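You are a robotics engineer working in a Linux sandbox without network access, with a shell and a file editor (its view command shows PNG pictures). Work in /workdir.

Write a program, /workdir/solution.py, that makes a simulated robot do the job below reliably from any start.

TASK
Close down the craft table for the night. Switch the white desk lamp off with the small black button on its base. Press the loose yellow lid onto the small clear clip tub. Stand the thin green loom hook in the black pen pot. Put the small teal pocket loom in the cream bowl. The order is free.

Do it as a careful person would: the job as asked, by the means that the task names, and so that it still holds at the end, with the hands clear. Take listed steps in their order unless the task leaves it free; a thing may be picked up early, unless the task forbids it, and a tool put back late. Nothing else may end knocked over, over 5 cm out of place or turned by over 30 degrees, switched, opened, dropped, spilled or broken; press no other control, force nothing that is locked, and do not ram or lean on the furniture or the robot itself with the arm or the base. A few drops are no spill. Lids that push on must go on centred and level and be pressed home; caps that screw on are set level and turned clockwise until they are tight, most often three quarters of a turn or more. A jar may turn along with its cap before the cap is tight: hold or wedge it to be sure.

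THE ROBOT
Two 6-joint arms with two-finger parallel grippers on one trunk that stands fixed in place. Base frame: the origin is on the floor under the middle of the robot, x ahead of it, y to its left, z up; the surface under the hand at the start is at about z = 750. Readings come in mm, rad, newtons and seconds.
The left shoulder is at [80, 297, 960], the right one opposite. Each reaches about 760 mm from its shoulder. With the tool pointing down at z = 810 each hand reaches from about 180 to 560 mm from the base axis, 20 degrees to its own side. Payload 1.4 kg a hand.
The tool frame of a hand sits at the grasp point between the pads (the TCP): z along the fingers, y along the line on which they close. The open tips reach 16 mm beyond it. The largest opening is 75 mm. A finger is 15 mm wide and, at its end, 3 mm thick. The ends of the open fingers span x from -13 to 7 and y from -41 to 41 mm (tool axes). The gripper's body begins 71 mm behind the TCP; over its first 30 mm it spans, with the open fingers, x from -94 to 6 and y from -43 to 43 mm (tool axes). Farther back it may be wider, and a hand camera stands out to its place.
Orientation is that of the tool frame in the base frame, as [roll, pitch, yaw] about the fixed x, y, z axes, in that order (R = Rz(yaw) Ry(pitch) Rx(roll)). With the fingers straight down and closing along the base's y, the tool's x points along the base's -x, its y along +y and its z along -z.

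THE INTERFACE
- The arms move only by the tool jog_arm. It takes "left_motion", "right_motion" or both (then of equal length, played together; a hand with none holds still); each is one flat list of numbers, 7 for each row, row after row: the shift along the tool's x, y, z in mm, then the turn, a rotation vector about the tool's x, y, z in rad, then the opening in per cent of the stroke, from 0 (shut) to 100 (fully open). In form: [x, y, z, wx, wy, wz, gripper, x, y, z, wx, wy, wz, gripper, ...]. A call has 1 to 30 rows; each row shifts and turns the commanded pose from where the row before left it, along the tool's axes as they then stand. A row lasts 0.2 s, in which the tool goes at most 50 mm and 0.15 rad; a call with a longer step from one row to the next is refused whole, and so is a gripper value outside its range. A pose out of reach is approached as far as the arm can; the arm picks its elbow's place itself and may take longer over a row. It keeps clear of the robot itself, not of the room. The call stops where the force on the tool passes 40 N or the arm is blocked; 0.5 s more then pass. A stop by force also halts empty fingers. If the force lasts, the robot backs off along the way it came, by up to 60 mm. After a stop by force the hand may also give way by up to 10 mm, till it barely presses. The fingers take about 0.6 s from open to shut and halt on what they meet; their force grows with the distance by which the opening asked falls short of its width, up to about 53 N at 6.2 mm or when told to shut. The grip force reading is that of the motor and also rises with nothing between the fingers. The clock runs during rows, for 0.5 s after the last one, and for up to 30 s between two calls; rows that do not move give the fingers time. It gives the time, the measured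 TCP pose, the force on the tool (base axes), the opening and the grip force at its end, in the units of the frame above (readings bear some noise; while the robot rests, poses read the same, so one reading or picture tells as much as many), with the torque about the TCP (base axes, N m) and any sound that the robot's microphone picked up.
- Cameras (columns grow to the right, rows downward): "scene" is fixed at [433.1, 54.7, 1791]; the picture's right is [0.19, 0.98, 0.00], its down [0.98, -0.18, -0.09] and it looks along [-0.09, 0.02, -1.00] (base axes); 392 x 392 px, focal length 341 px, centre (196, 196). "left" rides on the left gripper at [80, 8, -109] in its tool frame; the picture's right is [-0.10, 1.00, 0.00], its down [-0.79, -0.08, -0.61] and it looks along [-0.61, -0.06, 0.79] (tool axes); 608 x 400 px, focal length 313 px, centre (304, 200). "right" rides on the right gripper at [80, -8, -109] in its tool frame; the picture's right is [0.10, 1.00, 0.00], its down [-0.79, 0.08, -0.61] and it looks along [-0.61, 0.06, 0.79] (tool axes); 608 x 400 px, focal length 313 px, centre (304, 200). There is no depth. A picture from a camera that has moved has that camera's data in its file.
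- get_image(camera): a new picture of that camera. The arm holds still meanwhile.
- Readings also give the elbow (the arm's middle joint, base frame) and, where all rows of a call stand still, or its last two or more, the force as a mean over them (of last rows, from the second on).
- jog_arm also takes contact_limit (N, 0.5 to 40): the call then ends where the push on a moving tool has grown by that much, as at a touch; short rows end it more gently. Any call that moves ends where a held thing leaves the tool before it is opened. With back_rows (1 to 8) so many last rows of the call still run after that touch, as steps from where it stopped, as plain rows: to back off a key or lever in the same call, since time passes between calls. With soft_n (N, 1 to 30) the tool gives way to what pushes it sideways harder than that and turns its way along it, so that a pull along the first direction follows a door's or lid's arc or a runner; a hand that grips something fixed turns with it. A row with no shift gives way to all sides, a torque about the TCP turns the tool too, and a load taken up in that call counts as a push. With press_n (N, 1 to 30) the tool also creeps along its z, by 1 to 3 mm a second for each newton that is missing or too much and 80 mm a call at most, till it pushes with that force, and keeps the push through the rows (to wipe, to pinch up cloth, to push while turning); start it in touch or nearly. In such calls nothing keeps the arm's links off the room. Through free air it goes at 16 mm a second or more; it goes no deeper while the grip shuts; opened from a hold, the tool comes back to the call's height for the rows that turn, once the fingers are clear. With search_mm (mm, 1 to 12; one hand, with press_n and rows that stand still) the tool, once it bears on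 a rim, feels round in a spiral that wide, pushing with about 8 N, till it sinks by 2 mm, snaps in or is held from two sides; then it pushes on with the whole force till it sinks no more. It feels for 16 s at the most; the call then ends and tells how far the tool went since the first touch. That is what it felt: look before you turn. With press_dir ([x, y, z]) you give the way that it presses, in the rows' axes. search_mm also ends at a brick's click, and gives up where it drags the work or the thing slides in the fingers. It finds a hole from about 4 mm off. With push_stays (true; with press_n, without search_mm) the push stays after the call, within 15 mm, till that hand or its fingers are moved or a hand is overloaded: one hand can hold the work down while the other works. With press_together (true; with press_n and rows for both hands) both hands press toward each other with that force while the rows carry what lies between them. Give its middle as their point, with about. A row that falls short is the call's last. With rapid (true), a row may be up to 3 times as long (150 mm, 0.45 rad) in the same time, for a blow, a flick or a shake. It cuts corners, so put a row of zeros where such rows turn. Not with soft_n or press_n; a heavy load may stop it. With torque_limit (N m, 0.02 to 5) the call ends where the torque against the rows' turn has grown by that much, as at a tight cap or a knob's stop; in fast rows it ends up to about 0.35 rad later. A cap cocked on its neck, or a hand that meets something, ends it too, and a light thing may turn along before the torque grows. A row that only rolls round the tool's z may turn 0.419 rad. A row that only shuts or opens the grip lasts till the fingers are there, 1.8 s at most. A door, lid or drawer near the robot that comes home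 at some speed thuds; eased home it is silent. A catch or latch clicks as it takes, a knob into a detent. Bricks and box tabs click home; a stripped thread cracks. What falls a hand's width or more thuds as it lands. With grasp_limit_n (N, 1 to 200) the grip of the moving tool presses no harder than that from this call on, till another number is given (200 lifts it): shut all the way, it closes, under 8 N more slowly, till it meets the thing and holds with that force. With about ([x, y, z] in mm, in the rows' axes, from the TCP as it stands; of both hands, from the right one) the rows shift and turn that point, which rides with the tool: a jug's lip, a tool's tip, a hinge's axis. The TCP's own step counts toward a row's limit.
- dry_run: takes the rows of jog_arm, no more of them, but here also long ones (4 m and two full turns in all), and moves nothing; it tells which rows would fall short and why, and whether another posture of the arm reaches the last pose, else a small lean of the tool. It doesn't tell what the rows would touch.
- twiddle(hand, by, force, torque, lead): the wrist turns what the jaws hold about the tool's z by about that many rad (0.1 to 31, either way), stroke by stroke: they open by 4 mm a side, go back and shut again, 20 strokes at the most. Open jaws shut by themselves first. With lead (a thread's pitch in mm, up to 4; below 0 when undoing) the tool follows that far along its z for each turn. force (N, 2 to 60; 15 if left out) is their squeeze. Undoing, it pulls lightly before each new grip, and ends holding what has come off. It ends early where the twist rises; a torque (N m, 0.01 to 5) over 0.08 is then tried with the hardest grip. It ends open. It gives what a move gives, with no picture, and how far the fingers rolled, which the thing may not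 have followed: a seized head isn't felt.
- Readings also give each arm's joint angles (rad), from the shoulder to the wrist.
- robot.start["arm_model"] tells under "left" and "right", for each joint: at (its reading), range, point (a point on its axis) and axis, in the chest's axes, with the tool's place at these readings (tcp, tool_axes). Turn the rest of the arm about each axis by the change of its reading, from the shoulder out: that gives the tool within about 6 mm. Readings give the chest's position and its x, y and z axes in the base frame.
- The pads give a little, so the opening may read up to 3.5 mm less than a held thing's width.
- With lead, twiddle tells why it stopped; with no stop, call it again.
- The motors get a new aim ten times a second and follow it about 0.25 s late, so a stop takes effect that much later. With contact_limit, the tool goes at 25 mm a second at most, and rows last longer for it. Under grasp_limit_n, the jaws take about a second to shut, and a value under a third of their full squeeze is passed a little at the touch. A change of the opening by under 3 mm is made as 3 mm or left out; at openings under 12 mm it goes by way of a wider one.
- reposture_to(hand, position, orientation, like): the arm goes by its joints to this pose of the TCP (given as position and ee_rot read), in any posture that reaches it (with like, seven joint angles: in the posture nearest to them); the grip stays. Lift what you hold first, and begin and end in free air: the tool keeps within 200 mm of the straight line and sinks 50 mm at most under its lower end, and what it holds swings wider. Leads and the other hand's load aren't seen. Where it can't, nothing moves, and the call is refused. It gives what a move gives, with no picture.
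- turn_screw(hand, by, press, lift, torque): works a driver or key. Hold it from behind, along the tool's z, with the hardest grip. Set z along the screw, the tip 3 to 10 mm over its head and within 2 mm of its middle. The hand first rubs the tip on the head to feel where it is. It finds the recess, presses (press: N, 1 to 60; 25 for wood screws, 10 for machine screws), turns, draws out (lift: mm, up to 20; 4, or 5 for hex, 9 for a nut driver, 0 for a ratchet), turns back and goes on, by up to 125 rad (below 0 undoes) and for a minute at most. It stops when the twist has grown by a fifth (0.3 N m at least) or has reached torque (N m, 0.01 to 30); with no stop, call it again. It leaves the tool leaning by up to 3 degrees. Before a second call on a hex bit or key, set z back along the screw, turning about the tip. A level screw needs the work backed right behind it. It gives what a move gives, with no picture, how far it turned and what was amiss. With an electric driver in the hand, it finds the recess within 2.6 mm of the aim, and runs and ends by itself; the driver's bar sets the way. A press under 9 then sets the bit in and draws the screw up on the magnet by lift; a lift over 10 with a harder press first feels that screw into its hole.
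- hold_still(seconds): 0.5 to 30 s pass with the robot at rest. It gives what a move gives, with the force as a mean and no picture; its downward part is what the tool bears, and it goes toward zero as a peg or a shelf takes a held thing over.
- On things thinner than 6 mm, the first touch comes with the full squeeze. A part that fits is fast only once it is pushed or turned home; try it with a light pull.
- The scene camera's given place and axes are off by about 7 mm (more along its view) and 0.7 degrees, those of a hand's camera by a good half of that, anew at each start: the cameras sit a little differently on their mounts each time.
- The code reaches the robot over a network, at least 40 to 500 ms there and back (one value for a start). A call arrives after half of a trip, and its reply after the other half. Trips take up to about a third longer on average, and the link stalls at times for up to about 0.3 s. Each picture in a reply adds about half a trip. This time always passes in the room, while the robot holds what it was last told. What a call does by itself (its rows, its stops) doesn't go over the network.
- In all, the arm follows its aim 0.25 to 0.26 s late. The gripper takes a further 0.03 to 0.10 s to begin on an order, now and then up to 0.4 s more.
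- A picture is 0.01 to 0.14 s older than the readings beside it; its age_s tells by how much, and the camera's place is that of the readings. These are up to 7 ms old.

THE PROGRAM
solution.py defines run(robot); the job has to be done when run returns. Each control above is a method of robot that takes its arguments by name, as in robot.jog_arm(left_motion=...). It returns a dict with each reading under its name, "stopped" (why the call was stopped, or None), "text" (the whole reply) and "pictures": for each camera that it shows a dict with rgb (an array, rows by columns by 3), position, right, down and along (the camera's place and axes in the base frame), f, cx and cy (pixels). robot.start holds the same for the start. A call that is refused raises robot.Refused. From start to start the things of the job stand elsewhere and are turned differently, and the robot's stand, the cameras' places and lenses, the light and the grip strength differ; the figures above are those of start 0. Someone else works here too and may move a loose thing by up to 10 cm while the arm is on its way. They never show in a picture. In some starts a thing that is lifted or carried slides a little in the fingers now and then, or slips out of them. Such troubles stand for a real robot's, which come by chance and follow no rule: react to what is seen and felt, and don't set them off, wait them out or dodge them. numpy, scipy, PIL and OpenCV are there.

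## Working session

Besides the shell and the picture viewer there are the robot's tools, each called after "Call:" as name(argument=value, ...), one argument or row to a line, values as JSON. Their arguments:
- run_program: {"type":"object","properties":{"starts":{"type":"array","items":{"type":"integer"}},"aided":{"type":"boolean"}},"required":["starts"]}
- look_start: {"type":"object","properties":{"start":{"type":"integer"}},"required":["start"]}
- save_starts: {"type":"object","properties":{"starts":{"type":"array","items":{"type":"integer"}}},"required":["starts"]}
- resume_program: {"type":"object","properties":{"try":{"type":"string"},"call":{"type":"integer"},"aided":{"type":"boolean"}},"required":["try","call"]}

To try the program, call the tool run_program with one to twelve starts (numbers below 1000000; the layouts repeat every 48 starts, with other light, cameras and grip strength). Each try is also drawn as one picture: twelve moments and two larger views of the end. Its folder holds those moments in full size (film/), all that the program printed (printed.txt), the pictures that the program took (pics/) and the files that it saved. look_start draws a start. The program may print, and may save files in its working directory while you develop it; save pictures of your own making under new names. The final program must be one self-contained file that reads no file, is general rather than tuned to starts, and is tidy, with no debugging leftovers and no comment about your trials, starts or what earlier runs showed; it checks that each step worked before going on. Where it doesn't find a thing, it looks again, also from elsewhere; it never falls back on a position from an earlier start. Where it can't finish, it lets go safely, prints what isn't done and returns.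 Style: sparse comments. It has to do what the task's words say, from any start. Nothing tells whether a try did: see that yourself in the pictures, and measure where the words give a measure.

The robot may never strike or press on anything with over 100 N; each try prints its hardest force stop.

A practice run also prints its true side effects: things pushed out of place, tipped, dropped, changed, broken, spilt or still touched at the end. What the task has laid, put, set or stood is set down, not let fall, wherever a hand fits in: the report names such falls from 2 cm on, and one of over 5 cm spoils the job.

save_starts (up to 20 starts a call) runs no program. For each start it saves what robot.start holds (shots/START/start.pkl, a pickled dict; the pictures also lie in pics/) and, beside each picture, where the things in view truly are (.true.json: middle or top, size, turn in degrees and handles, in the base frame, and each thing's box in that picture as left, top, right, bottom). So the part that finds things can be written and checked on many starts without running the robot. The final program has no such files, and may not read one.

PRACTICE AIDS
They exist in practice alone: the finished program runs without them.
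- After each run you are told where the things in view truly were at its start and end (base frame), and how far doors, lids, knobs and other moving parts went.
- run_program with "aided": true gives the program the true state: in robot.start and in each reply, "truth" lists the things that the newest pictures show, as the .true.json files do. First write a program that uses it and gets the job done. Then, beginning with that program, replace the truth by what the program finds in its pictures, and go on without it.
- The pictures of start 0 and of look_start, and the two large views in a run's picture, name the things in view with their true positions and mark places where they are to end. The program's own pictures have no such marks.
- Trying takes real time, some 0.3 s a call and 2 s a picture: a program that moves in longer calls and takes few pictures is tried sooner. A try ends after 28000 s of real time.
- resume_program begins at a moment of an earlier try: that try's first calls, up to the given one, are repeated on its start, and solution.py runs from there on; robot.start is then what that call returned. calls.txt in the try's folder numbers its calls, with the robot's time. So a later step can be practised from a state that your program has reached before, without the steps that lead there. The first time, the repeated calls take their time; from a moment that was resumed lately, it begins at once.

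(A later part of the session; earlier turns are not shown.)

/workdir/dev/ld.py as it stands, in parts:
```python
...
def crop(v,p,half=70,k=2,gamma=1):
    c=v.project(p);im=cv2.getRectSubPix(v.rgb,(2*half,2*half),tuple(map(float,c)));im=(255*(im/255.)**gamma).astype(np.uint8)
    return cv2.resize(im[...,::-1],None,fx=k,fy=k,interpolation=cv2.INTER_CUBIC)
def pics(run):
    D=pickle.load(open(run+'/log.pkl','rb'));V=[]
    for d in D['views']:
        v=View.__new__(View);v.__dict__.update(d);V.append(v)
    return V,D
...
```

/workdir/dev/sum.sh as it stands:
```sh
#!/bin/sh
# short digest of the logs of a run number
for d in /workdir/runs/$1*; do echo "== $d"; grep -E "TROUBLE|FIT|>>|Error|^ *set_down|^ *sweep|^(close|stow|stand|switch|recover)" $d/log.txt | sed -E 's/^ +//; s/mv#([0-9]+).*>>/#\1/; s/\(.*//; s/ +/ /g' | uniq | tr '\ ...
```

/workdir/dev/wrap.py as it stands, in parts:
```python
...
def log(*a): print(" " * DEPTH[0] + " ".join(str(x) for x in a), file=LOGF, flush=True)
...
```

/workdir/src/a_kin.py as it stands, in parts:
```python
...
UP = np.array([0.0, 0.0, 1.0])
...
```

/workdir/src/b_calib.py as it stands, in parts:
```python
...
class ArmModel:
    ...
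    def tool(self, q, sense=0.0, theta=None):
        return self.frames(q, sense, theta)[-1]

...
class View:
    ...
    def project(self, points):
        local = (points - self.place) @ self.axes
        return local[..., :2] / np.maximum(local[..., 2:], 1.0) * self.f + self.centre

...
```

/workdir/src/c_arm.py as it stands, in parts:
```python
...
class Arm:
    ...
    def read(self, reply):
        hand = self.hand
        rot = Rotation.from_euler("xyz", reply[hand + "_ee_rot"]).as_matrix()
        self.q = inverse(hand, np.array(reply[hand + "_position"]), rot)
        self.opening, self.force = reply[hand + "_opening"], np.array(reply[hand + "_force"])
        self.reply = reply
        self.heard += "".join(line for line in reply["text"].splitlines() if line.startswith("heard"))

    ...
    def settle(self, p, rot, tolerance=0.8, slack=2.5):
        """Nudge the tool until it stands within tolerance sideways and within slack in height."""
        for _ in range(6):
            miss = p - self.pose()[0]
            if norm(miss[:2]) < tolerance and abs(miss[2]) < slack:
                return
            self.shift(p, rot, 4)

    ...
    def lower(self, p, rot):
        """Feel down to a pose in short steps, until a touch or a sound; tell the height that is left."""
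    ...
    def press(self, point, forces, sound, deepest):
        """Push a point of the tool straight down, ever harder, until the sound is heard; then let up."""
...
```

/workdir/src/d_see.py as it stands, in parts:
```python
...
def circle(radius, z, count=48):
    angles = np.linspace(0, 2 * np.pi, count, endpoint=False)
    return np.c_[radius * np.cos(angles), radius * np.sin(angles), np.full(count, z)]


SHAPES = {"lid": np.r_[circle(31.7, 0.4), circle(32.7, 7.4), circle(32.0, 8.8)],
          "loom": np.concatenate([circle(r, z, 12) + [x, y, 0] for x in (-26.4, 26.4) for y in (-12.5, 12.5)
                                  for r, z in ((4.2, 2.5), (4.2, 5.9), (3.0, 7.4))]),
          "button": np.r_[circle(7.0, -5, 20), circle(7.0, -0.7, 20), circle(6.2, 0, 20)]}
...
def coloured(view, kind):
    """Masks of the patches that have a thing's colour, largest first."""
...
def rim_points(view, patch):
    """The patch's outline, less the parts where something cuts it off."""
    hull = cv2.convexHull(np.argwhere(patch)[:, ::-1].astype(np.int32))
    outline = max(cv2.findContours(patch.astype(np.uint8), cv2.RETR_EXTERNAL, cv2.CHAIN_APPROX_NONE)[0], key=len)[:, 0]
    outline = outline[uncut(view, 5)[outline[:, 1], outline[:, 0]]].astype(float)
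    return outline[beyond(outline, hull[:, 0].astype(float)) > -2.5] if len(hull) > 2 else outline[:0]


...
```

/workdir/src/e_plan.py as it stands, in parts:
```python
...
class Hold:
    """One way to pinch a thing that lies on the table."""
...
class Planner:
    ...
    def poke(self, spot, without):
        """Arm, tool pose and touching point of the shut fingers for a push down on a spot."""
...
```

```bash
cd /workdir; sh dev/sum.sh 015 2000; grep -n -A40 "^switch_off" runs/015_start12/log.txt | head -130 | cut -c1-190
```

```text
== /workdir/runs/015_start11
sweep;switch_off;#53 None ['heard: click'];FIT [[0.45 0.47 0.52 0.62], [0.49 0.88 0.97 1. ], 192];close_tub;FIT [-0.02 -0.05 0.45 0.01 -0.01 -0. ];FIT [ 0.11 -0.08 0.43 0.01 -0.01 -0. ];#98 None ['heard: snap'];stow_loom;FIT [ 0.38 -0.59 -0.22 -0.01 0. 0. ];stand_hook;set_down;FIT [[0. 0.4 0. ], [ 5.78 109.51]];FIT 655;

== /workdir/runs/015_start12
sweep;switch_off;FIT [[1. 1. 1. 1.], [0.99 1. 1. 1. ], 192];switch_off;FIT [[1. 1. 1. 1.], [0.99 1. 1. 1. ], 192];switch_off;#97 None ['heard: click'];FIT [[0.44 0.46 0.51 0.59], [0.5 0.85 0.96 0.99], 192];close_tub;FIT [ 0.69 -0.25 -0.34 -0.01 0.01 -0. ];FIT [-0.08 -0.15 0.12 -0. 0.02 0. ];#136 None ['heard: snap'];stow_loom;TROUBLE the loom is not in the fingers as it should be;recover;stow_loom;set_down;FIT [-0.8 0.18 0.02 -0.01 0.01 0. ];stand_hook;set_down;FIT [[ 0. -0.52 0. ], [ 1.93 106.28]];FIT 564;

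== /workdir/runs/015_start17
sweep;switch_off;#54 None ['heard: click'];FIT [[0.51 0.52 0.55 0.62], [0.56 0.94 1. 1.01], 192];close_tub;FIT [ 0.92 -0.26 -0.85 0.01 0.02 0. ];FIT [ 0.51 -0.1 -0.56 0.01 0.03 -0. ];#90 None ['heard: snap'];stow_loom;set_down;FIT [ 4.25 0.15 -5.04 -0.01 0.13 -0. ];stand_hook;set_down;FIT [[0. 0.34 0. ], [ 10.59 103.05]];FIT 387;

== /workdir/runs/015_start18
sweep;switch_off;#51 None ['heard: click'];FIT [[0.45 0.47 0.5 0.54], [0.51 0.85 0.96 0.99], 192];close_tub;FIT [ 0.79 0.09 -2.56 -0.03 -0.01 -0. ];FIT [ 0.44 0.19 -1.31 -0.02 0.04 0. ];#95 None ['heard: snap'];stow_loom;FIT [ 1.12 0.16 -1. 0.01 0.01 -0. ];stand_hook;FIT [[ 0. -0.02 0. ], [ 5.22 101.65]];FIT 439;

== /workdir/runs/015_start19
sweep;switch_off;#49 None ['heard: click'];FIT [[0.51 0.53 0.58 0.67], [0.52 0.85 0.96 0.99], 192];close_tub;FIT [-2.2 0.04 -3.8 0.02 0.02 -0. ];FIT [-2.49 0.2 -3.76 0.02 0.02 -0. ];#92 None ['heard: snap'];stow_loom;FIT [ 0.84 0.3 -1.25 0.02 0. 0. ];stand_hook;set_down;FIT [[0. 0.43 0. ], [ 4.87 121.6 ]];FIT 450;

== /workdir/runs/015_start7
sweep;switch_off;#49 None ['heard: click'];FIT [[0.5 0.51 0.52 0.6 ], [0.56 0.91 0.97 1. ], 192];close_tub;FIT [ 4.89 0.21 -0.77 0. -0. -0. ];FIT [ 6.55 0.47 -1.11 0. -0.01 -0. ];#95 stopped in row 2 ;FIT [ 7.01 0.47 0.09 0.01 -0.16 0. ];TROUBLE the lid cannot be brought to its place as it is held;recover;set_down;close_tub;FIT [ 4.56 0.43 -1.1 -0. -0. 0. ];FIT [ 3.24 0.28 -0.8 -0. 0. -0. ];#149 stopped in row 2 ;stow_loom;FIT [ 0.06 0.42 -0.3 0. 0.01 0. ];stand_hook;FIT [[ 0. -0.46 0. ], [ 2.67 124.61]];FIT 397;

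73:switch_off() #32
74- find(lamp) #32
75-  inspect(lamp, [776.32  87.24]) #32
76-   look(lamp, [776.32  87.24], []) #32
77-    mv#33 l t88 [333.1 177.4 949.7] F [-4.4  1.8 -1.7] o75.1 g0 lag [  6  12 -14   2  -6   1]
78-    mv#34 l t92 [673.7  38.1 899.2] F [-4.8  2.   1. ] o75.1 g0 lag [5 0 0 0 5 2]
79-    pic 16 left ties 4 slack [ 0.8  1.1  1.1  1.1 -0.2 -0.7]
80-    => [view] 20.5s
81-   measure([view], lamp, [776.32  87.24]) #35
82-    => [725.74  83.56   0.08] 0.1s
83-   => True 20.6s
84- poke([725.74  83.56 775.  ], [lamp]) #35
85-  => [left, [716.1   86.7  787.34], R(z=[ 0.73 -0.24 -0.64]), [ 0.   -2.94 15.7 ]] 0.0s
86- mv#37 l t101 [672.   98.9 834. ] F [10.4 -5.6 -3.4] o0.0 g41 lag [ -4 -14   0  -5  -5  -5]
87- pic 17 left ties 5 slack [ 0.8 -1.4 -0.7  0.2  0.1  0.1]
88- measure_button(view, [725.74  83.56   0.08]) #38
89-  => [724.2   84.78   0.08] 0.0s
90- mv#39 l t103 [714.5  87.9 798.9] F [-8.3  2.8  1.9] o0.0 g40 lag [-4 16 -3 -3 -9 -7]
91- settle(left, [714.56  87.91 797.34], R(z=[ 0.73 -0.24 -0.64]), 1.50) #39
92- lower(left, [714.56  87.91 788.84], R(z=[ 0.73 -0.24 -0.64])) #39
93-  mv#40 l t104 [714.9  86.9 798.1] F [ 7.5 -3.5  0. ] o0.0 g41 lag [-4 19  3 -7 -4 -8]
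94-  mv#41 l t105 [714.1  89.4 794.7] F [-4.6  2.2  2.3] o0.0 g40 lag [ -2  20 -14   9   4  -7]
95-  mv#42 l t106 [716.3  87.4 794.1] F [ 3.5 -1.1  1.7] o0.0 g40 lag [ 3 17 -7 -1  4 -1]
96-  mv#43 l t107 [711.3  89.6 788.4] F [14.2 -5.9 -4.6] o0.0 g41 lag [  4 -12 -10  10   4   3]
97-  => -0.47 2.2s
98- press(left, [ 0.   -2.94 15.7 ], arr(14,), click, 770.00) #43
99-  mv#44 l t108 [710.2  89.9 786.4] F [ 6.7 -2.8 -1.4] o0.0 g40 lag [  4 -10 -10  11   5   2]
100-  mv#45 l t109 [708.4  90.1 784.2] F [ 5.7 -2.  -1.8] o0.0 g41 lag [  3  -9 -11  10   3   6]
101-  mv#46 l t110 [708.1  90.1 783.8] F [ 3.3 -0.8  0.2] o0.0 g40 lag [  3  -8 -10  22   1   5]
102-  mv#47 l t110 [708.5  91.9 783.4] F [-0.7  0.9  1. ] o0.0 g40 lag [ 6 -9 -1 15  2  4]
103-  mv#48 l t112 [708.1  91.8 784.4] F [10.  -4.7 -2.6] o0.0 g40 lag [ 3 -3 -2 17  0  5]
104-  mv#49 l t112 [706.2  92.  782.2] F [ 1.9 -1.4 -0.8] o0.0 g40 lag [ 3 -3 -7 23  0  6]
105-  mv#50 l t113 [706.2  91.7 782.8] F [ 2.1 -1.  -2.5] o0.0 g41 lag [  3 -11 -13  13   3   3]
106-  => False 4.6s
107- mv#51 l t115 [694.3  97.7 805.9] F [ 7.3 -3.2 -1.5] o0.0 g41 lag [  4 -19   9 -13  -1  -1]
108- mv#52 l t116 [676.  101.1 835. ] F [ 6.9 -2.7 -2.1] o0.0 g40 lag [  6 -15   1   9   0   2]
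109-lamp_is_off() #52
110- survey_scene() #52
111-  mv#53 l t121 [458.3 179.5 903.5] F [ 3.5 -1.   0. ] o0.0 g40 lag [ -5 -11   3   5   2   1]
112-  mv#54 l t124 [251.5 361.6 984.8] F [ 4.2 -0.3  1.4] o0.0 g40 lag [-6 -5  4  3 -7  1]
113-  => view 8.2s
--
116:switch_off() #55
117- find(lamp) #55
118-  inspect(lamp, [779.09  87.58]) #55
119-   look(lamp, [779.09  87.58], []) #55
120-    mv#56 l t128 [428.  242.3 930. ] F [-4.3  2.  -0.5] o74.8 g0 lag [  3  14 -14  -4   2  -9]
121-    mv#57 l t131 [641.2  77.  871.8] F [-8.8  5.8  0.6] o74.8 g0 lag [  5  22 -18   1  10  -7]
122-    pic 18 left ties 6 slack [-0.4 -2.2 -1.6 -0.4 -0.7  0.4]
123-    => [view] 7.5s
124-   measure([view], lamp, [779.09  87.58]) #58
125-    => [723.66  84.77   0.07] 0.1s
126-   => True 7.5s
127- poke([723.66  84.77 775.  ], [lamp]) #58
128-  => [left, [714.02  87.9  787.34], R(z=[ 0.73 -0.24 -0.64]), [ 0.   -2.94 15.7 ]] 0.0s
129- mv#59 l t134 [672.3  99.7 835.2] F [ 6.  -3.1 -2. ] o0.0 g40 lag [ -5 -11  -6   2  -9  -2]
130- pic 19 left ties 6 slack [ 0.  -0.7 -0.6  0.9 -0.6 -0.6]
131- measure_button(view, [723.66  84.77   0.07]) #60
132-  => [723.83  84.93   0.07] 0.0s
133- mv#61 l t137 [713.7  87.4 797. ] F [-13.8   4.5   3.1] o0.0 g41 lag [ -5  21 -24  19  -6   4]
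134- settle(left, [714.19  88.06 797.34], R(z=[ 0.73 -0.24 -0.64]), 1.50) #61
135- lower(left, [714.19  88.06 788.84], R(z=[ 0.73 -0.24 -0.64])) #61
136-  mv#62 l t138 [715.1  87.8 796.7] F [-5.6  2.2  1.5] o0.0 g41 lag [-4 19 -9 -5  3 -6]
137-  mv#63 l t139 [714.1  88.4 794.9] F [ 3.7 -2.  -0.6] o0.0 g41 lag [-2  0 -5  0  3 -1]
138-  mv#64 l t140 [713.7  88.8 792.6] F [-7.7  2.8  1.1] o0.0 g40 lag [  0  24 -22  10   6   6]
139-  mv#65 l t141 [715.2  88.4 790. ] F [-9.1  4.3  2.6] o0.0 g41 lag [  3  18 -14   0   3  -2]
140-  mv#66 l t142 [715.3  86.7 792.1] F [ 5.3 -1.8 -2. ] o0.0 g41 lag [ 1 -1  5 -1 -7 -7]
141-  mv#67 l t143 [714.6  88.4 790.1] F [ 6.9 -3.  -1.9] o0.0 g41 lag [ -2 -15   9   3  -3  -1]
142-  mv#68 l t144 [712.9  87.8 786.1] F [-2.   0.3  2.1] o0.0 g42 lag [ 1 17  6 -4  6  2]
143-  => -2.73 5.0s
144- press(left, [ 0.   -2.94 15.7 ], arr(14,), click, 770.00) #68
145-  mv#69 l t145 [711.2  88.7 783.1] F [-8.5  4.1  3.4] o0.0 g41 lag [ 1 18  2 -1  2  3]
146-  mv#70 l t145 [711.5  89.5 782.8] F [-3.8  1.1  2.4] o0.0 g40 lag [ 2 21  2 12  3  5]
147-  mv#71 l t146 [711.8  89.9 782.8] F [1.5 0.  0.9] o0.0 g41 lag [ 2 21  8  8  3  3]
148-  mv#72 l t147 [712.   90.  782.3] F [0.2 0.7 2.4] o0.0 g41 lag [ 2 23  3 19  5  3]
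149-  mv#73 l t148 [712.9  90.6 783. ] F [-2.7  0.9  2.1] o0.0 g41 lag [ 2 16  6  1  2  2]
150-  => False 4.2s
151- mv#74 l t149 [696.7  96.8 803.4] F [ 9.8 -3.9 -3.7] o0.0 g41 lag [  0 -12  -4  -5  -8  -3]
152- mv#75 l t151 [677.  103.3 835.5] F [ 6.  -1.9 -2. ] o0.0 g41 lag [  7 -17  11 -11   2   6]
153-lamp_is_off() #75
154- survey_scene() #75
155-  mv#76 l t155 [492.8 152.9 832.2] F [-2.1  1.2 -1.3] o0.0 g40 lag [  1 -13   4   3  -4  -1]
156-  mv#77 l t159 [251.3 363.8 984.2] F [ 3.5 -0.3  0.2] o0.0 g41 lag [ 0 -5  1  9 -1  8]
--
160:switch_off() #78
161- find(lamp) #78
162-  inspect(lamp, [777.02  88.6 ]) #78
163-   look(lamp, [777.02  88.6 ], []) #78
164-    mv#79 l t163 [391.6 239.8 993.9] F [-4.9  2.4 -1. ] o75.1 g0 lag [ 5  7 -7 -4  7 -3]
165-    mv#80 l t166 [637.9  82.7 872.2] F [-9.4  6.7 -0.7] o75.1 g0 lag [  7  22 -19  -4   8  -8]
166-    pic 20 left ties 6 slack [ 0.2 -1.5 -1.3  0.1  0.4 -0.5]
167-    => [view] 7.2s
168-   measure([view], lamp, [777.02  88.6 ]) #81
169-    => [722.91  84.55   0.07] 0.1s
170-   => True 7.3s
171- poke([722.91  84.55 775.  ], [lamp]) #81
172-  => [left, [713.27  87.68 787.34], R(z=[ 0.73 -0.24 -0.64]), [ 0.   -2.94 15.7 ]] 0.0s
173- mv#82 l t170 [672.7  96.4 834.8] F [ 4.9 -3.1 -0.3] o0.0 g39 lag [ -4 -18   8 -14  -7  -8]
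174- pic 21 left ties 6 slack [-0.1 -0.8  0.6 -0.8 -1.1 -0.7]
175- measure_button(view, [722.91  84.55   0.07]) #83
176-  => [723.38  84.73   0.07] 0.0s
177- mv#84 l t172 [713.1  88.2 799.2] F [-10.1   4.2   2.6] o0.0 g39 lag [ -3  21 -19  11  -5  -3]
178- settle(left, [713.74  87.86 797.34], R(z=[ 0.73 -0.24 -0.64]), 1.50) #84
179- lower(left, [713.74  87.86 788.84], R(z=[ 0.73 -0.24 -0.64])) #84
180-  mv#85 l t173 [714.   88.5 795.9] F [-8.8  3.1  2.1] o0.0 g39 lag [ -1  17 -14   8   3   4]
181-  mv#86 l t174 [714.2  87.5 795. ] F [-2.4  1.1  1.8] o0.0 g39 lag [  2  17   4 -10   2   1]
182-  mv#87 l t175 [714.2  88.2 792.6] F [-9.2  3.6  3.1] o0.0 g39 lag [ 3 17 -2  1  5 -5]
183-  mv#88 l t176 [713.3  88.4 790.8] F [-4.8  1.6  2.6] o0.0 g39 lag [  4  19 -15   9   6   3]
184-  mv#89 l t177 [715.7  87.3 790.6] F [-3.6  1.7  1.6] o0.0 g39 lag [ 3 15 -5 -3  2  4]
185-  mv#90 l t178 [712.3  89.1 787.2] F [ 9.3 -3.8 -3. ] o0.0 g39 lag [  1 -17   2   6  -8  -6]
186-  => -1.62 4.9s
187- press(left, [ 0.   -2.94 15.7 ], arr(14,), click, 770.00) #90
188-  mv#91 l t179 [710.8  89.1 786.2] F [ 7.5 -3.  -2.5] o0.0 g39 lag [  1 -12   2   2  -8  -3]
189-  mv#92 l t180 [710.5  89.3 785.9] F [ 6.2 -2.3 -1.8] o0.0 g39 lag [  2 -12   1  14  -8  -3]
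190-  mv#93 l t180 [710.2  89.1 785.5] F [ 5.5 -2.6 -2.1] o0.0 g39 lag [  2 -11   1  18  -6  -5]
191-  mv#94 l t181 [710.4  90.1 786.2] F [11.6 -5.5 -2. ] o0.0 g39 lag [ 3 -8  2 19 -7 -3]
192-  mv#95 l t182 [709.7  89.7 785.6] F [10.2 -4.4 -2. ] o0.0 g39 lag [ 2 -6 -1 24 -3 -2]
193-  mv#96 l t183 [709.2  89.2 785.4] F [ 5.6 -3.6 -1.8] o0.0 g40 lag [ 1 -7 10 21 -9 -1]
194-  mv#97 l t184 [708.4  88.3 785.2] F [ 6.9 -2.2 -1. ] o0.0 g39 lag [  0  -2   5  35 -11  -1] >> None ['heard: click']
195-  mv#98 l t184 [708.5  86.9 786.1] F [ 4.1 -1.7 -2.8] o0.0 g38 lag [  1 -16   3   5  -2  -4]
196-  => True 7.3s
197- mv#99 l t186 [694.7  92.3 806.9] F [ 6.1 -1.7 -2.2] o0.0 g39 lag [  6 -18   7 -11  11   6]
198- mv#100 l t187 [672.1 100.4 834.6] F [11.  -3.8 -2.7] o0.0 g39 lag [  4 -15   1  -6   5   2]
199-lamp_is_off() #100
200- survey_scene() #100
```

```bash
cd /workdir; sed -n 68,76p runs/015_start12/calls.txt | cut -c1-150; cat > solution.py <<'E'
from PIL import Image
def run(robot):
    r = robot.get_image(camera="left")
    Image.fromarray(r["pictures"]["left"]["rgb"]).save("now.png")
E
cat dev/sh.py; cat dev/x_lamp.py | head -30
```

```text
68 143.8 s jog_arm
69 144.6 s jog_arm
70 145.3 s jog_arm
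71 146.1 s jog_arm
72 146.9 s jog_arm
73 147.7 s jog_arm
74 149.4 s jog_arm
75 150.8 s jog_arm
76 154.6 s jog_arm
exec(open('dev/ld.py').read())
V,D=pics(glob.glob('runs/'+sys.argv[1])[0]);sheet(V,[int(a) for a in sys.argv[4:]],float(sys.argv[2]),int(sys.argv[3]))

def _run(robot):
    job = Job(robot); job.begin()
    s2 = Arm.send
    def send(self, orders, **o):
        ok = s2(self, orders, **o)
        if self.point(np.array([0,0,15.7]))[2] < 782:
            v = View(robot.get_image(camera=self.hand)["pictures"][self.hand], self.hand, self.q, self.sense); EXTRA.append(v); log("extra pic", len(EXTRA) - 1)
        return ok
    Arm.send = send
    job.switch_off()
```

Call:
resume_program(
  try="015_start12",
  call=71,
)

```text
start 12: the program ran to its end; ended at 146 s after 1 calls; force stops 0; side effects: desk lamp switch is still touched; picture: runs/016_start12/film.png
truly, at the start (base frame, mm): desk lamp switch middle [720.0, 83.0, 772.0], slid to -0.0 (shut 0.0, open 2.0); clip tub middle [417.0, 111.0, 765.0], turned -38.0 degrees; spare loom hook middle [369.0, 189.0, 753.0], turned 179.0 degrees; pen pot top [291.0, 60.0, 754.0], turned 12.0 degrees; pocket loom middle [384.0, 34.0, 761.0], turned 177.0 degrees; sorting bowl top [413.0, -107.0, 757.0], turned 38.0 degrees; pencil middle [281.0, 29.0, 839.0], turned 74.0 degrees; pen middle [311.0, 39.0, 825.0], turned 132.0 degrees; marker pen middle [274.0, 59.0, 821.0], turned 118.0 degrees; pen middle [319.0, 65.0, 825.0], turned -166.0 degrees; pencil middle [301.0, 90.0, 839.0], turned -107.0 degrees; pen middle [273.0, 82.0, 825.0], turned -52.0 degrees; pen pot middle [291.0, 60.0, 799.0], turned 12.0 degrees; sorting bowl middle [413.0, -107.0, 769.0], turned 38.0 degrees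; lid middle [540.0, 150.0, 755.0], turned -90.0 degrees
truly, at the end (base frame, mm): desk lamp switch middle [720.0, 83.0, 772.0], slid to 0.0 (shut 0.0, open 2.0); clip tub middle [417.0, 111.0, 765.0], turned -38.0 degrees; pen pot top [291.0, 60.0, 754.0], turned 12.0 degrees; pocket loom middle [384.0, 34.0, 761.0], turned 177.0 degrees; sorting bowl top [413.0, -107.0, 757.0], turned 38.0 degrees; desk lamp middle [714.0, 169.0, 978.0], turned -143.0 degrees; lid middle [540.0, 150.0, 755.0], turned -90.0 degrees; desk lamp cord middle [917.0, 90.0, 794.0]; sorting bowl middle [413.0, -107.0, 769.0], turned 38.0 degrees; kitchen scale middle [300.0, -650.0, 759.0], turned -90.0 degrees; peg loom middle [660.0, -283.0, 761.0], turned 81.0 degrees; flame loom bracelet middle [727.0, -284.0, 756.0]; loom hook middle [538.0, -442.0, 753.0], turned 48.0 degrees; rainbow loom bracelet middle [750.0, -301.0, 753.0]; thick loom bracelet middle [770.0, -304.0, 763.0]; pencil middle [301.0, 90.0, 839.0], turned -107.0 degrees
truly, parts that move: desk lamp switch slides from 0 (shut) to 2 (open) mm: -0 at the start, -0 to 0.4 on the way, 0 at the end
```

```bash
cd /workdir; ls runs/016_start12 runs/016_start12/pics; python -c "
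from PIL import Image
im=Image.open('runs/016_start12/now.png'); print(im.size); im.crop((150,100,450,330)).resize((1200,920),Image.BICUBIC).save('dev/m.png')"
```

```text
runs/016_start12:
calls.txt
film
film.png
now.png
pics
printed.txt
solution.py

runs/016_start12/pics:
090_left.json
090_left.png
(608, 400)
```

View /workdir/dev/m.png

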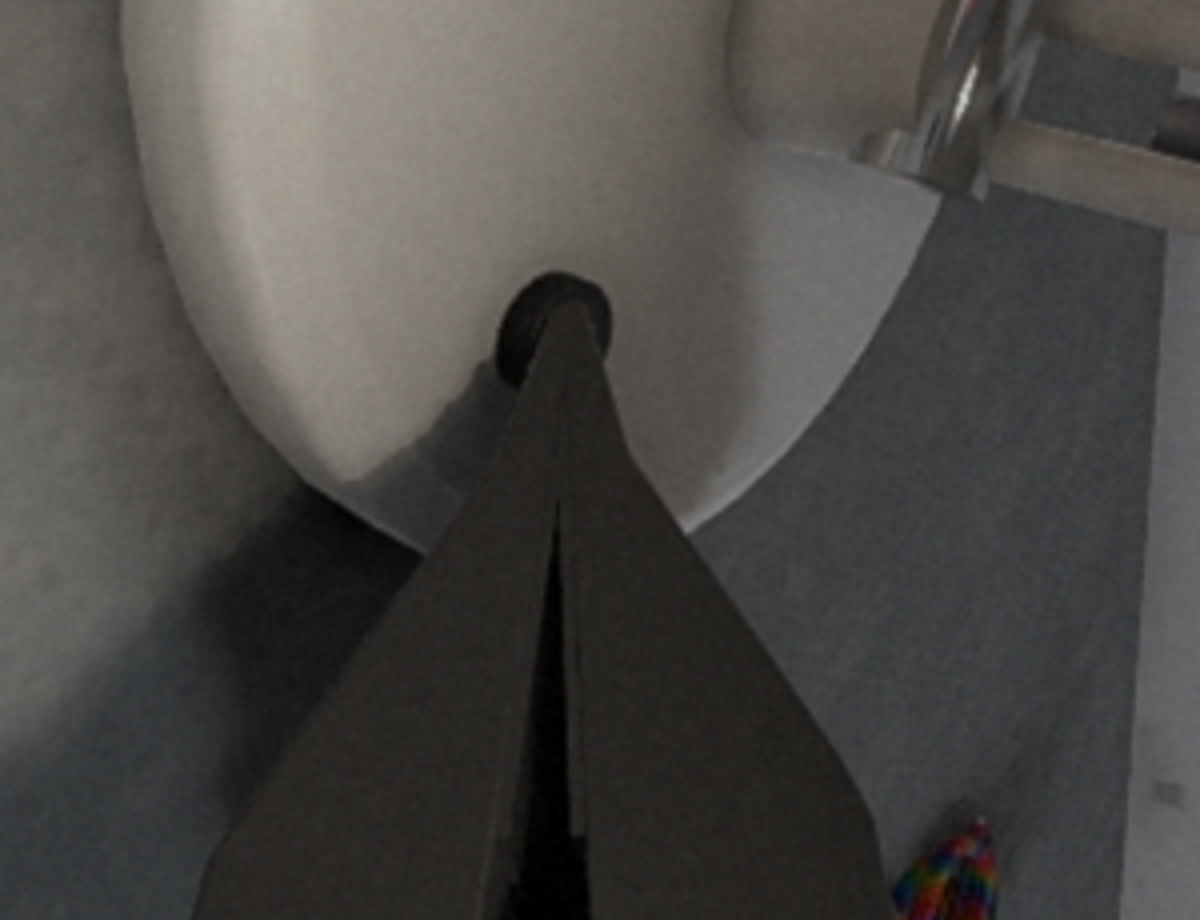

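```bash
cd /workdir; cat > dev/clk.py <<'E'
import sys,glob,re
for pre in sys.argv[1:]:
  for d in sorted(glob.glob('runs/'+pre+'*')):
    try: L=open(d+'/log.txt').read().split('\n')
    except: continue
    for i,l in enumerate(L):
        if l.strip().startswith('poke('):
            pk=L[i+1]; tgt=None; out=[]
            for m in L[i+2:i+60]:
                if m.strip().startswith('lower('): tgt=[float(x) for x in re.findall(r'\[([^\]]*)\]',m)[0].split()]; tgt[2]-=1.5; out.append('L')
                if m.strip().startswith('press('): out.append('P')
                if m.startswith('lamp_is_off'): break
                if tgt and 'mv#' in m:
                    p=[float(x) for x in re.findall(r'\[([^\]]*)\]',m)[0].split()]
                    if p[2]-tgt[2]<3: out.append('%.0f,%.0f,%.1f%s'%(p[0]-tgt[0],p[1]-tgt[1],p[2]-tgt[2],'*' if 'click' in m else ''))
            print(d[5:],re.findall(r'z=\[([^\]]*)\]',pk)[0],re.findall(r'\[([^\[\]]*)\]',pk)[-1],' '.join(out))
E
python dev/clk.py 013 014 015
```

```text
013_start1  0.74 -0.2  -0.64  0.   -2.94 15.7  L -0,1,1.2 P -1,2,-1.1* 1,3,0.7
013_start10  0.74 -0.19 -0.64  7.5  0.  15.7 L -2,1,0.1 P -4,1,-1.7 -11,3,-8.2* -8,1,-3.4
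013_start3  0.8  -0.33 -0.5  -0.   -2.97 15.7  L -0,1,-0.8 P -1,-1,-3.4* 0,-1,-1.3
013_start4  0.76  0.1  -0.64  0.   -2.94 15.7  L -2,0,1.1 P -3,0,-2.5* -2,0,0.1
013_start5  0.74 -0.19 -0.64  0.   -2.94 15.7  L -1,0,0.5 P -3,0,-1.8* -2,0,0.7
013_start6  0.73 -0.24 -0.64  0.   -2.94 15.7  L 2,-0,3.0 -1,1,0.1 P -3,1,-2.6* -2,1,-1.3
013_start8  0.88  0.23 -0.42 -0.    2.97 15.7  L -0,1,1.9 P -1,0,-3.2* -1,1,-2.0 -4,-1,0.4 -9,0,2.4 -10,-2,2.5 -11,-8,-2.7* -10,-7,0.5
013_start8  0.84  0.22 -0.5  -0.    2.97 15.7  L 1,-1,2.5 1,0,2.7 -1,-0,-0.6 P -2,-0,-3.7* -1,-0,-0.3
013_start9  0.68 -0.18 -0.71  7.5  0.  15.7 L -0,0,2.1 -0,0,2.1 -1,0,0.6 P -3,2,-4.0* -2,2,-3.2
015_start11  0.74 -0.21 -0.64  0.   -2.94 15.7  L -0,-0,1.7 P -0,1,1.3 -1,2,0.2 -0,2,0.5 -1,2,-0.3 -1,2,-0.6 -1,2,-0.8 -1,2,-1.4* 0,3,-0.2
015_start12  0.73 -0.24 -0.64  0.   -2.94 15.7  L -3,2,1.1 P -4,2,-0.9 -6,2,-3.1 -6,2,-3.5 -6,4,-3.9 -6,4,-2.9 -8,4,-5.1 -8,4,-4.5
015_start12  0.73 -0.24 -0.64  0.   -2.94 15.7  L 1,0,2.7 0,0,2.8 -1,-0,-1.2 P -3,1,-4.2 -3,1,-4.5 -2,2,-4.5 -2,2,-5.0 -1,3,-4.3
015_start12  0.73 -0.24 -0.64  0.   -2.94 15.7  L -1,1,-0.1 P -3,1,-1.1 -3,1,-1.4 -4,1,-1.8 -3,2,-1.1 -4,2,-1.7 -5,1,-1.9 -5,0,-2.1* -5,-1,-1.2
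015_start17  0.86  0.1  -0.5  -0.   -2.97 15.7  L 0,-0,2.8 -0,0,2.4 -0,0,-0.6 P 0,1,-1.9 1,0,-1.2 1,-0,-1.7 1,-0,-2.0 1,-1,-1.9 2,-3,-2.6 1,-3,-3.1* 2,-2,-2.1
015_start18  0.74 -0.18 -0.64  7.5  0.  15.7 L -3,1,1.9 P -3,2,1.5 -4,2,0.2 -3,2,-0.2 -3,2,-0.7 -3,2,-1.1 -3,2,-1.2 -3,1,-1.6 -3,2,-2.1* -2,2,-1.0
015_start19  0.93  0.11 -0.34  0.   -2.98 15.7  L 0,-2,2.0 P -1,-1,-0.2 -0,-2,-0.5 -0,-2,-2.0 -1,-2,-2.2 -1,-2,-2.5 -1,-2,-2.2 -1,-2,-3.0 -1,-3,-4.6* -1,-3,-1.5
015_start7  0.82 -0.05 -0.57  7.5  0.  15.7 L -3,1,0.1 P -3,1,-1.4 -3,0,-1.5 -3,0,-1.0 -2,0,-1.4 -2,0,-1.5 -2,0,-2.2* -1,0,-0.9
```

```bash
cd /workdir; cat dev/ld.py; grep -n -A70 "^close_tub" runs/015_start7/log.txt | cut -c1-200 | sed -n 14,75p
```

```text
import sys,pickle,time,glob,os
for f in sorted(glob.glob('/workdir/src/[a-f]_*.py')): exec(compile(open(f).read(),f,'exec'))
sys.path.insert(0,'/workdir/dev');from mont import mont
np.set_printoptions(precision=1,suppress=True,linewidth=190)
def load(run):
    D=pickle.load(open(run+'/log.pkl','rb'));S=Survey(D['start'])
    for h in HANDS: S.models[h].__dict__.update(D['models'][h])
    for d in D['views']:
        v=View.__new__(View);v.__dict__.update(d);S.views.append(v)
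    S.ties=D['ties'];return S,D
RUNS=['runs/008_start%d'%s for s in (0,4,7,9,17,18,19,22,24,33)]
def crop(v,p,half=70,k=2,gamma=1):
    c=v.project(p);im=cv2.getRectSubPix(v.rgb,(2*half,2*half),tuple(map(float,c)));im=(255*(im/255.)**gamma).astype(np.uint8)
    return cv2.resize(im[...,::-1],None,fx=k,fy=k,interpolation=cv2.INTER_CUBIC)
def pics(run):
    D=pickle.load(open(run+'/log.pkl','rb'));V=[]
    for d in D['views']:
        v=View.__new__(View);v.__dict__.update(d);V.append(v)
    return V,D
def sheet(V,idx,sc=.6,cols=4,gamma=.75,out='dev/m.png'):
    ims=[]
    for i in idx:
        im=cv2.resize((255*(V[i].rgb/255.)**gamma).astype(np.uint8)[...,::-1].copy(),None,fx=sc,fy=sc,interpolation=cv2.INTER_AREA);cv2.putText(im,str(i),(3,16),0,.6,(0,0,255),2);ims.append(im)
    cv2.imwrite(out,mont(ims,cols))
129-    look(lid, [ 668.69 -170.65], []) #56
130-     mv#57 r t128 [ 631.1 -171.9  845.9] F [-14.2  -4.2  -0.8] o75.0 g0 lag [-4  9 -4  1 -7 -4]
131-     pic 19 right ties 6 slack [-0.4  0.1  0.2  0.2 -1.2  0.2]
132-     => [view] 3.7s
133-    measure([view], lid, [ 668.69 -170.65]) #58
134-     => [ 668.   -171.33    1.04] 0.0s
135-    => True 3.7s
136-  fetch(lid, arr(24, 3)) #58
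137-   => [right, Hold(lid [-5.5  0.  16.5] tilt 47), 22, None] 0.0s
138-  pick(right, Hold(lid [-5.5  0.  16.5] tilt 47), 22) #58
139-   mv#59 r t134 [ 628.4 -193.3  817. ] F [ 7.5  1.2 -1.1] o75.0 g0 lag [ -6 -15   3  -4 -11  10]
140-   pic 20 right ties 6 slack [ 0.5  0.5  0.7 -0.7  1.   0.1]
141-   measure([view], lid, [ 668.   -171.33    1.04], [ 668.   -171.33    1.04]) #60
142-    => [ 666.87 -170.66    0.74] 0.0s
143-   mv#61 r t136 [ 660.4 -173.3  781.5] F [-2.8 -1.4  2.6] o75.0 g0 lag [  1  20 -23  16   5  10]
144-   settle(right, [ 662.08 -173.36  781.49], R(z=[ 0.64  0.36 -0.68]), 1.50) #61
145-    mv#62 r t138 [ 662.5 -173.4  781.5] F [-6.7 -1.6  1.3] o75.0 g0 lag [  0  17 -15   8  -1   5]
146-   mv#63 r t139 [ 664.  -173.7  770.5] F [-0.2 -0.5  1.7] o75.0 g0 lag [-1 13  6 -5 -4 -4]
147-   lower(right, [ 662.08 -173.36  766.49], R(z=[ 0.64  0.36 -0.68])) #63
148-    mv#64 r t140 [ 660.2 -173.   766.3] F [ 5.7  0.5 -2.1] o75.0 g0 lag [  1 -11  -3   0   5   0]
149-    => -0.17 0.9s
150-   set_grip(right, 0) #64
151-    mv#65 r t142 [ 660.5 -173.4  766.2] F [6.5 0.4 0.2] o65.0 g19 lag [  1 -10  -7   7   1  -1]
152-   mv#66 r t144 [ 661.  -174.1  808.4] F [ 0.  -0.8 -2.2] o65.7 g0 lag [  1 -18  -7   3   4   0]
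153-  => [right, Hold(lid [-5.5  0.  16.5] tilt 47)] 19.1s
154- bring(right, Hold(lid [-5.5  0.  16.5] tilt 47)) #66
155-  mv#67 r t146 [664.3 -60.2 851.8] F [-14.4  -7.2  -0.3] o65.0 g19 lag [  2  17 -16  10   8   9]
156-  pic 21 right ties 4 slack [-0.6 -0.4  0.2  0.4 -0.5 -0.2]
157-  see_hold(right, Hold(lid [-5.5  0.  16.5] tilt 47), view) #68
158-   FIT [ 4.89  0.21 -0.77  0.   -0.   -0.  ]
159-   => 4.90 0.1s
160-  measure([view], tub, [662.08 -60.92   0.  ]) #68
161-   => [660.79 -60.2    0.  ] 0.1s
162-  => [[650.86 -63.07 790.6 ], R(z=[ 0.7   0.19 -0.68])] 4.3s
163- mv#69 r t149 [651.5 -63.9 813.6] F [ 3.7  1.7 -1.4] o65.0 g19 lag [  3 -13  -2  -3   5  10]
164- pic 22 right ties 6 slack [-0.2  0.7 -0.6 -0.1 -0.5 -0.2]
165- see_hold(right, Hold(lid [-10.3  -0.2  17.3] tilt 47), view) #70
166-  FIT [ 6.55  0.47 -1.11  0.   -0.01 -0.  ]
167-  => 1.65 0.0s
168- mv#71 r t151 [649.4 -62.8 801.8] F [-2.2 -0.7  1.8] o65.0 g19 lag [ 2 14  2 -5 -2  3]
169- settle(right, [649.38 -63.69 801.99], R(z=[ 0.7   0.19 -0.69]), 0.80) #71
170-  mv#72 r t153 [650.  -64.7 801.6] F [ 4.3  1.6 -2.8] o65.0 g19 lag [  2 -15  -3   4   4  -3]
171-  mv#73 r t154 [648.1 -63.3 801.3] F [ 4.   1.5 -1.9] o65.0 g19 lag [  3  -3 -16  12  -3  -1]
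172-  mv#74 r t155 [649.8 -63.6 802.1] F [-3.  -0.5 -0.2] o65.0 g20 lag [ -1   1 -14  -1   1   4]
173- lower(right, [649.38 -63.69 786.99], R(z=[ 0.7   0.19 -0.69])) #74
174-  mv#75 r t156 [650.9 -63.2 802.4] F [-2.4 -1.   0.6] o65.0 g19 lag [ 0 15  2  3 -1  0]
175-  mv#76 r t157 [645.9 -64.8 795.9] F [0.6 0.  0.1] o65.0 g19 lag [ 1 15 -8 11  3  7]
176-  mv#77 r t158 [651.  -63.8 797.9] F [-3.  -1.5  1.8] o65.0 g19 lag [  0  21 -20   1   2   5]
177-  mv#78 r t160 [649.6 -63.8 795.1] F [-2.3 -1.9  1.2] o65.0 g19 lag [  3  17 -14  10  -1   1]
178-  mv#79 r t161 [651.3 -64.5 794.5] F [-1.5  0.   1.9] o65.0 g19 lag [-1 16  3 -2 -9 -4]
179-  mv#80 r t162 [651.7 -62.2 793.9] F [-6.2 -1.7  3.1] o65.0 g19 lag [ 5 16 -3 21 -6  1]
180-  mv#81 r t163 [650.3 -61.9 794.4] F [-1.1 -1.2  2.4] o65.0 g19 lag [  2  18 -11  34  -1   8]
181-  mv#82 r t164 [650.7 -63.2 794.4] F [-0.3  0.6  1.7] o65.0 g19 lag [ -3  17  11  28 -10   9]
182-  mv#83 r t165 [651.3 -63.3 795.2] F [ 4.1  2.8 -2.2] o65.0 g18 lag [-2 -7 22 10 -7  9]
183-  mv#84 r t166 [649.2 -61.7 794.4] F [-3.9 -2.5  0.3] o65.0 g18 lag [ -2 -10  14  22   1   7]
184-  mv#85 r t168 [649.4 -63.9 794.2] F [-6.9 -2.8  2.4] o65.0 g19 lag [-3 20 12 20 -2 -2]
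185-  mv#86 r t169 [651.7 -62.  793.8] F [3.9 1.6 3.1] o65.0 g19 lag [-1 20 21 26  3 -3]
186-  mv#87 r t170 [650.6 -63.4 793.5] F [-10.3  -3.9   3.6] o65.0 g19 lag [-2 21 12 39  6 -2]
--
230:close_tub() #111
231- find(tub) #111
232-  inspect(tub, [663.14 -58.83]) #111
```

```bash
cd /workdir; cat > dev/cen.py <<'E'
exec(open('dev/ld.py').read())
import re
for pre in sys.argv[1:]:
  for d in sorted(glob.glob('runs/'+pre+'*')):
    V,D=pics(d); L=open(d+'/log.txt').read().split('\n')
    for i,l in enumerate(L):
        if l.strip().startswith('see_hold') and 'Hold(lid' in l and L[i+3].strip().startswith('mv#'):
            k=int(L[i-1].split()[1]); v=V[k]; T={t['name']:t for t in v.truth} if isinstance(v.truth,list) else v.truth
            if k==0: print(T)
            m=[x for x in L[i+3:i+8] if 'settle(' in x][0]; goal=np.array([float(x) for x in re.findall(r'\[([^\]]*)\]',m)[0].split()])-11*UP
            try: true=np.array(T['lid']['middle'])-T['clip tub']['middle']
            except Exception as e: print(d,list(T)[:9],e); continue
            belief=v.tool[0]-goal+[0,0,13.3]
            print(d,'true',true,'belief',belief,'err',true-belief, L[i+1].strip(), 'z',v.tool[1][:,2]*10)
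E
python dev/cen.py 015
```

```text
runs/015_start11 ['desk lamp switch', 'clip tub', 'spare loom hook', 'pen pot', 'pocket loom', 'sorting bowl', 'lid', 'C-clip', 'pencil'] 'middle'
runs/015_start12 ['desk lamp switch', 'clip tub', 'spare loom hook', 'pen pot', 'pocket loom', 'sorting bowl', 'lid', 'C-clip', 'pen'] 'middle'
runs/015_start17 ['clip tub', 'spare loom hook', 'pen pot', 'pocket loom', 'sorting bowl', 'lid', 'C-clip', 'band drawer', 'pen'] 'middle'
runs/015_start18 ['desk lamp switch', 'clip tub', 'spare loom hook', 'pen pot', 'pocket loom', 'sorting bowl', 'lid', 'pen', 'pencil'] 'middle'
runs/015_start19 ['desk lamp switch', 'clip tub', 'spare loom hook', 'pen pot', 'pocket loom', 'sorting bowl', 'lid', 'C-clip', 'pen'] 'middle'
runs/015_start7 ['clip tub', 'spare loom hook', 'pen pot', 'pocket loom', 'sorting bowl', 'lid', 'C-clip', 'desk lamp', 'band drawer'] 'middle'
runs/015_start7 ['clip tub', 'spare loom hook', 'pen pot', 'pocket loom', 'sorting bowl', 'lid', 'C-clip', 'desk lamp', 'band drawer'] 'middle'
```

```bash
cd /workdir; python - <<'E'
exec(open('dev/ld.py').read())
V,D=pics('runs/015_start7'); v=V[22]
for t in v.truth:
    if t['name'] in('lid','clip tub'): print(t)
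E
```

```text
{'name': 'clip tub', 'centre': [658.0, -60.0, 765.0], 'size': [58.0, 58.0, 29.0], 'yaw': -131.0, 'tilt': 0, 'foot_top_z': [750.0, 779.0]}
{'name': 'lid', 'centre': [656.0, -62.0, 802.0], 'size': [66.0, 66.0, 10.0], 'yaw': -150.0, 'tilt': 0, 'foot_top_z': [797.0, 806.0]}
```

```bash
cd /workdir; sed -i "s/\['middle'\]/['centre']/g" dev/cen.py; python dev/cen.py 015
```

```text
runs/015_start11 true [ 0. -1. 36.] belief [ 0.1 -1.  36.1] err [-0.1 -0.  -0.1] FIT [ 0.11 -0.08  0.43  0.01 -0.01 -0.  ] z [ 3.3  0.9 -9.4]
runs/015_start12 true [-1. -1. 37.] belief [-0.9 -1.4 36. ] err [-0.1  0.4  1. ] FIT [-0.08 -0.15  0.12 -0.    0.02  0.  ] z [ 1.7 -2.9 -9.4]
runs/015_start17 true [-1.  1. 35.] belief [-2.   1.6 34.8] err [ 1.  -0.6  0.2] FIT [ 0.51 -0.1  -0.56  0.01  0.03 -0.  ] z [ 3.4  0.  -9.4]
runs/015_start18 true [-1.  1. 39.] belief [ 0.3  1.3 37.9] err [-1.3 -0.3  1.1] FIT [ 0.44  0.19 -1.31 -0.02  0.04  0.  ] z [-2.2 -1.8 -9.6]
runs/015_start19 true [-1. -2. 38.] belief [ 0.1 -1.7 37.3] err [-1.1 -0.3  0.7] FIT [-2.49  0.2  -3.76  0.02  0.02 -0.  ] z [ 5.2 -3.1 -8. ]
runs/015_start7 true [-2. -2. 37.] belief [ 2.2  0.2 35.1] err [-4.2 -2.2  1.9] FIT [ 6.55  0.47 -1.11  0.   -0.01 -0.  ] z [ 7.1  1.9 -6.8]
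runs/015_start7 true [-4.  1. 39.] belief [-0.8  1.  38.3] err [-3.2 -0.   0.7] FIT [ 3.24  0.28 -0.8  -0.    0.   -0.  ] z [ 6.4  1.7 -7.5]
```

```bash
cd /workdir; python - <<'E'
exec(open('dev/ld.py').read())
V,D=pics('runs/015_start7')
ims=[]
for k in 21,22:
    v=V[k]; h=Hold('lid',0,0,47,66,75); p,rot=h.as_picked
    pts=v.tool[0]+((SHAPES['lid']-p)@rot)@v.tool[1].T
    im=cv2.resize(v.rgb[...,::-1],None,fx=4,fy=4,interpolation=cv2.INTER_CUBIC)
    hull=cv2.convexHull(((v.project(pts)+.5)*4).astype(np.int32)); cv2.polylines(im,[hull],True,(255,0,0),1)
    for patch in coloured(v,'lid'):
        for x,y in rim_points(v,patch): cv2.circle(im,(int(x*4+2),int(y*4+2)),1,(0,0,255),-1)
        break
    ims.append(im[480:880,700:1750])
cv2.imwrite('dev/m.png',np.vstack(ims))
E
```

```text
(no output)
```

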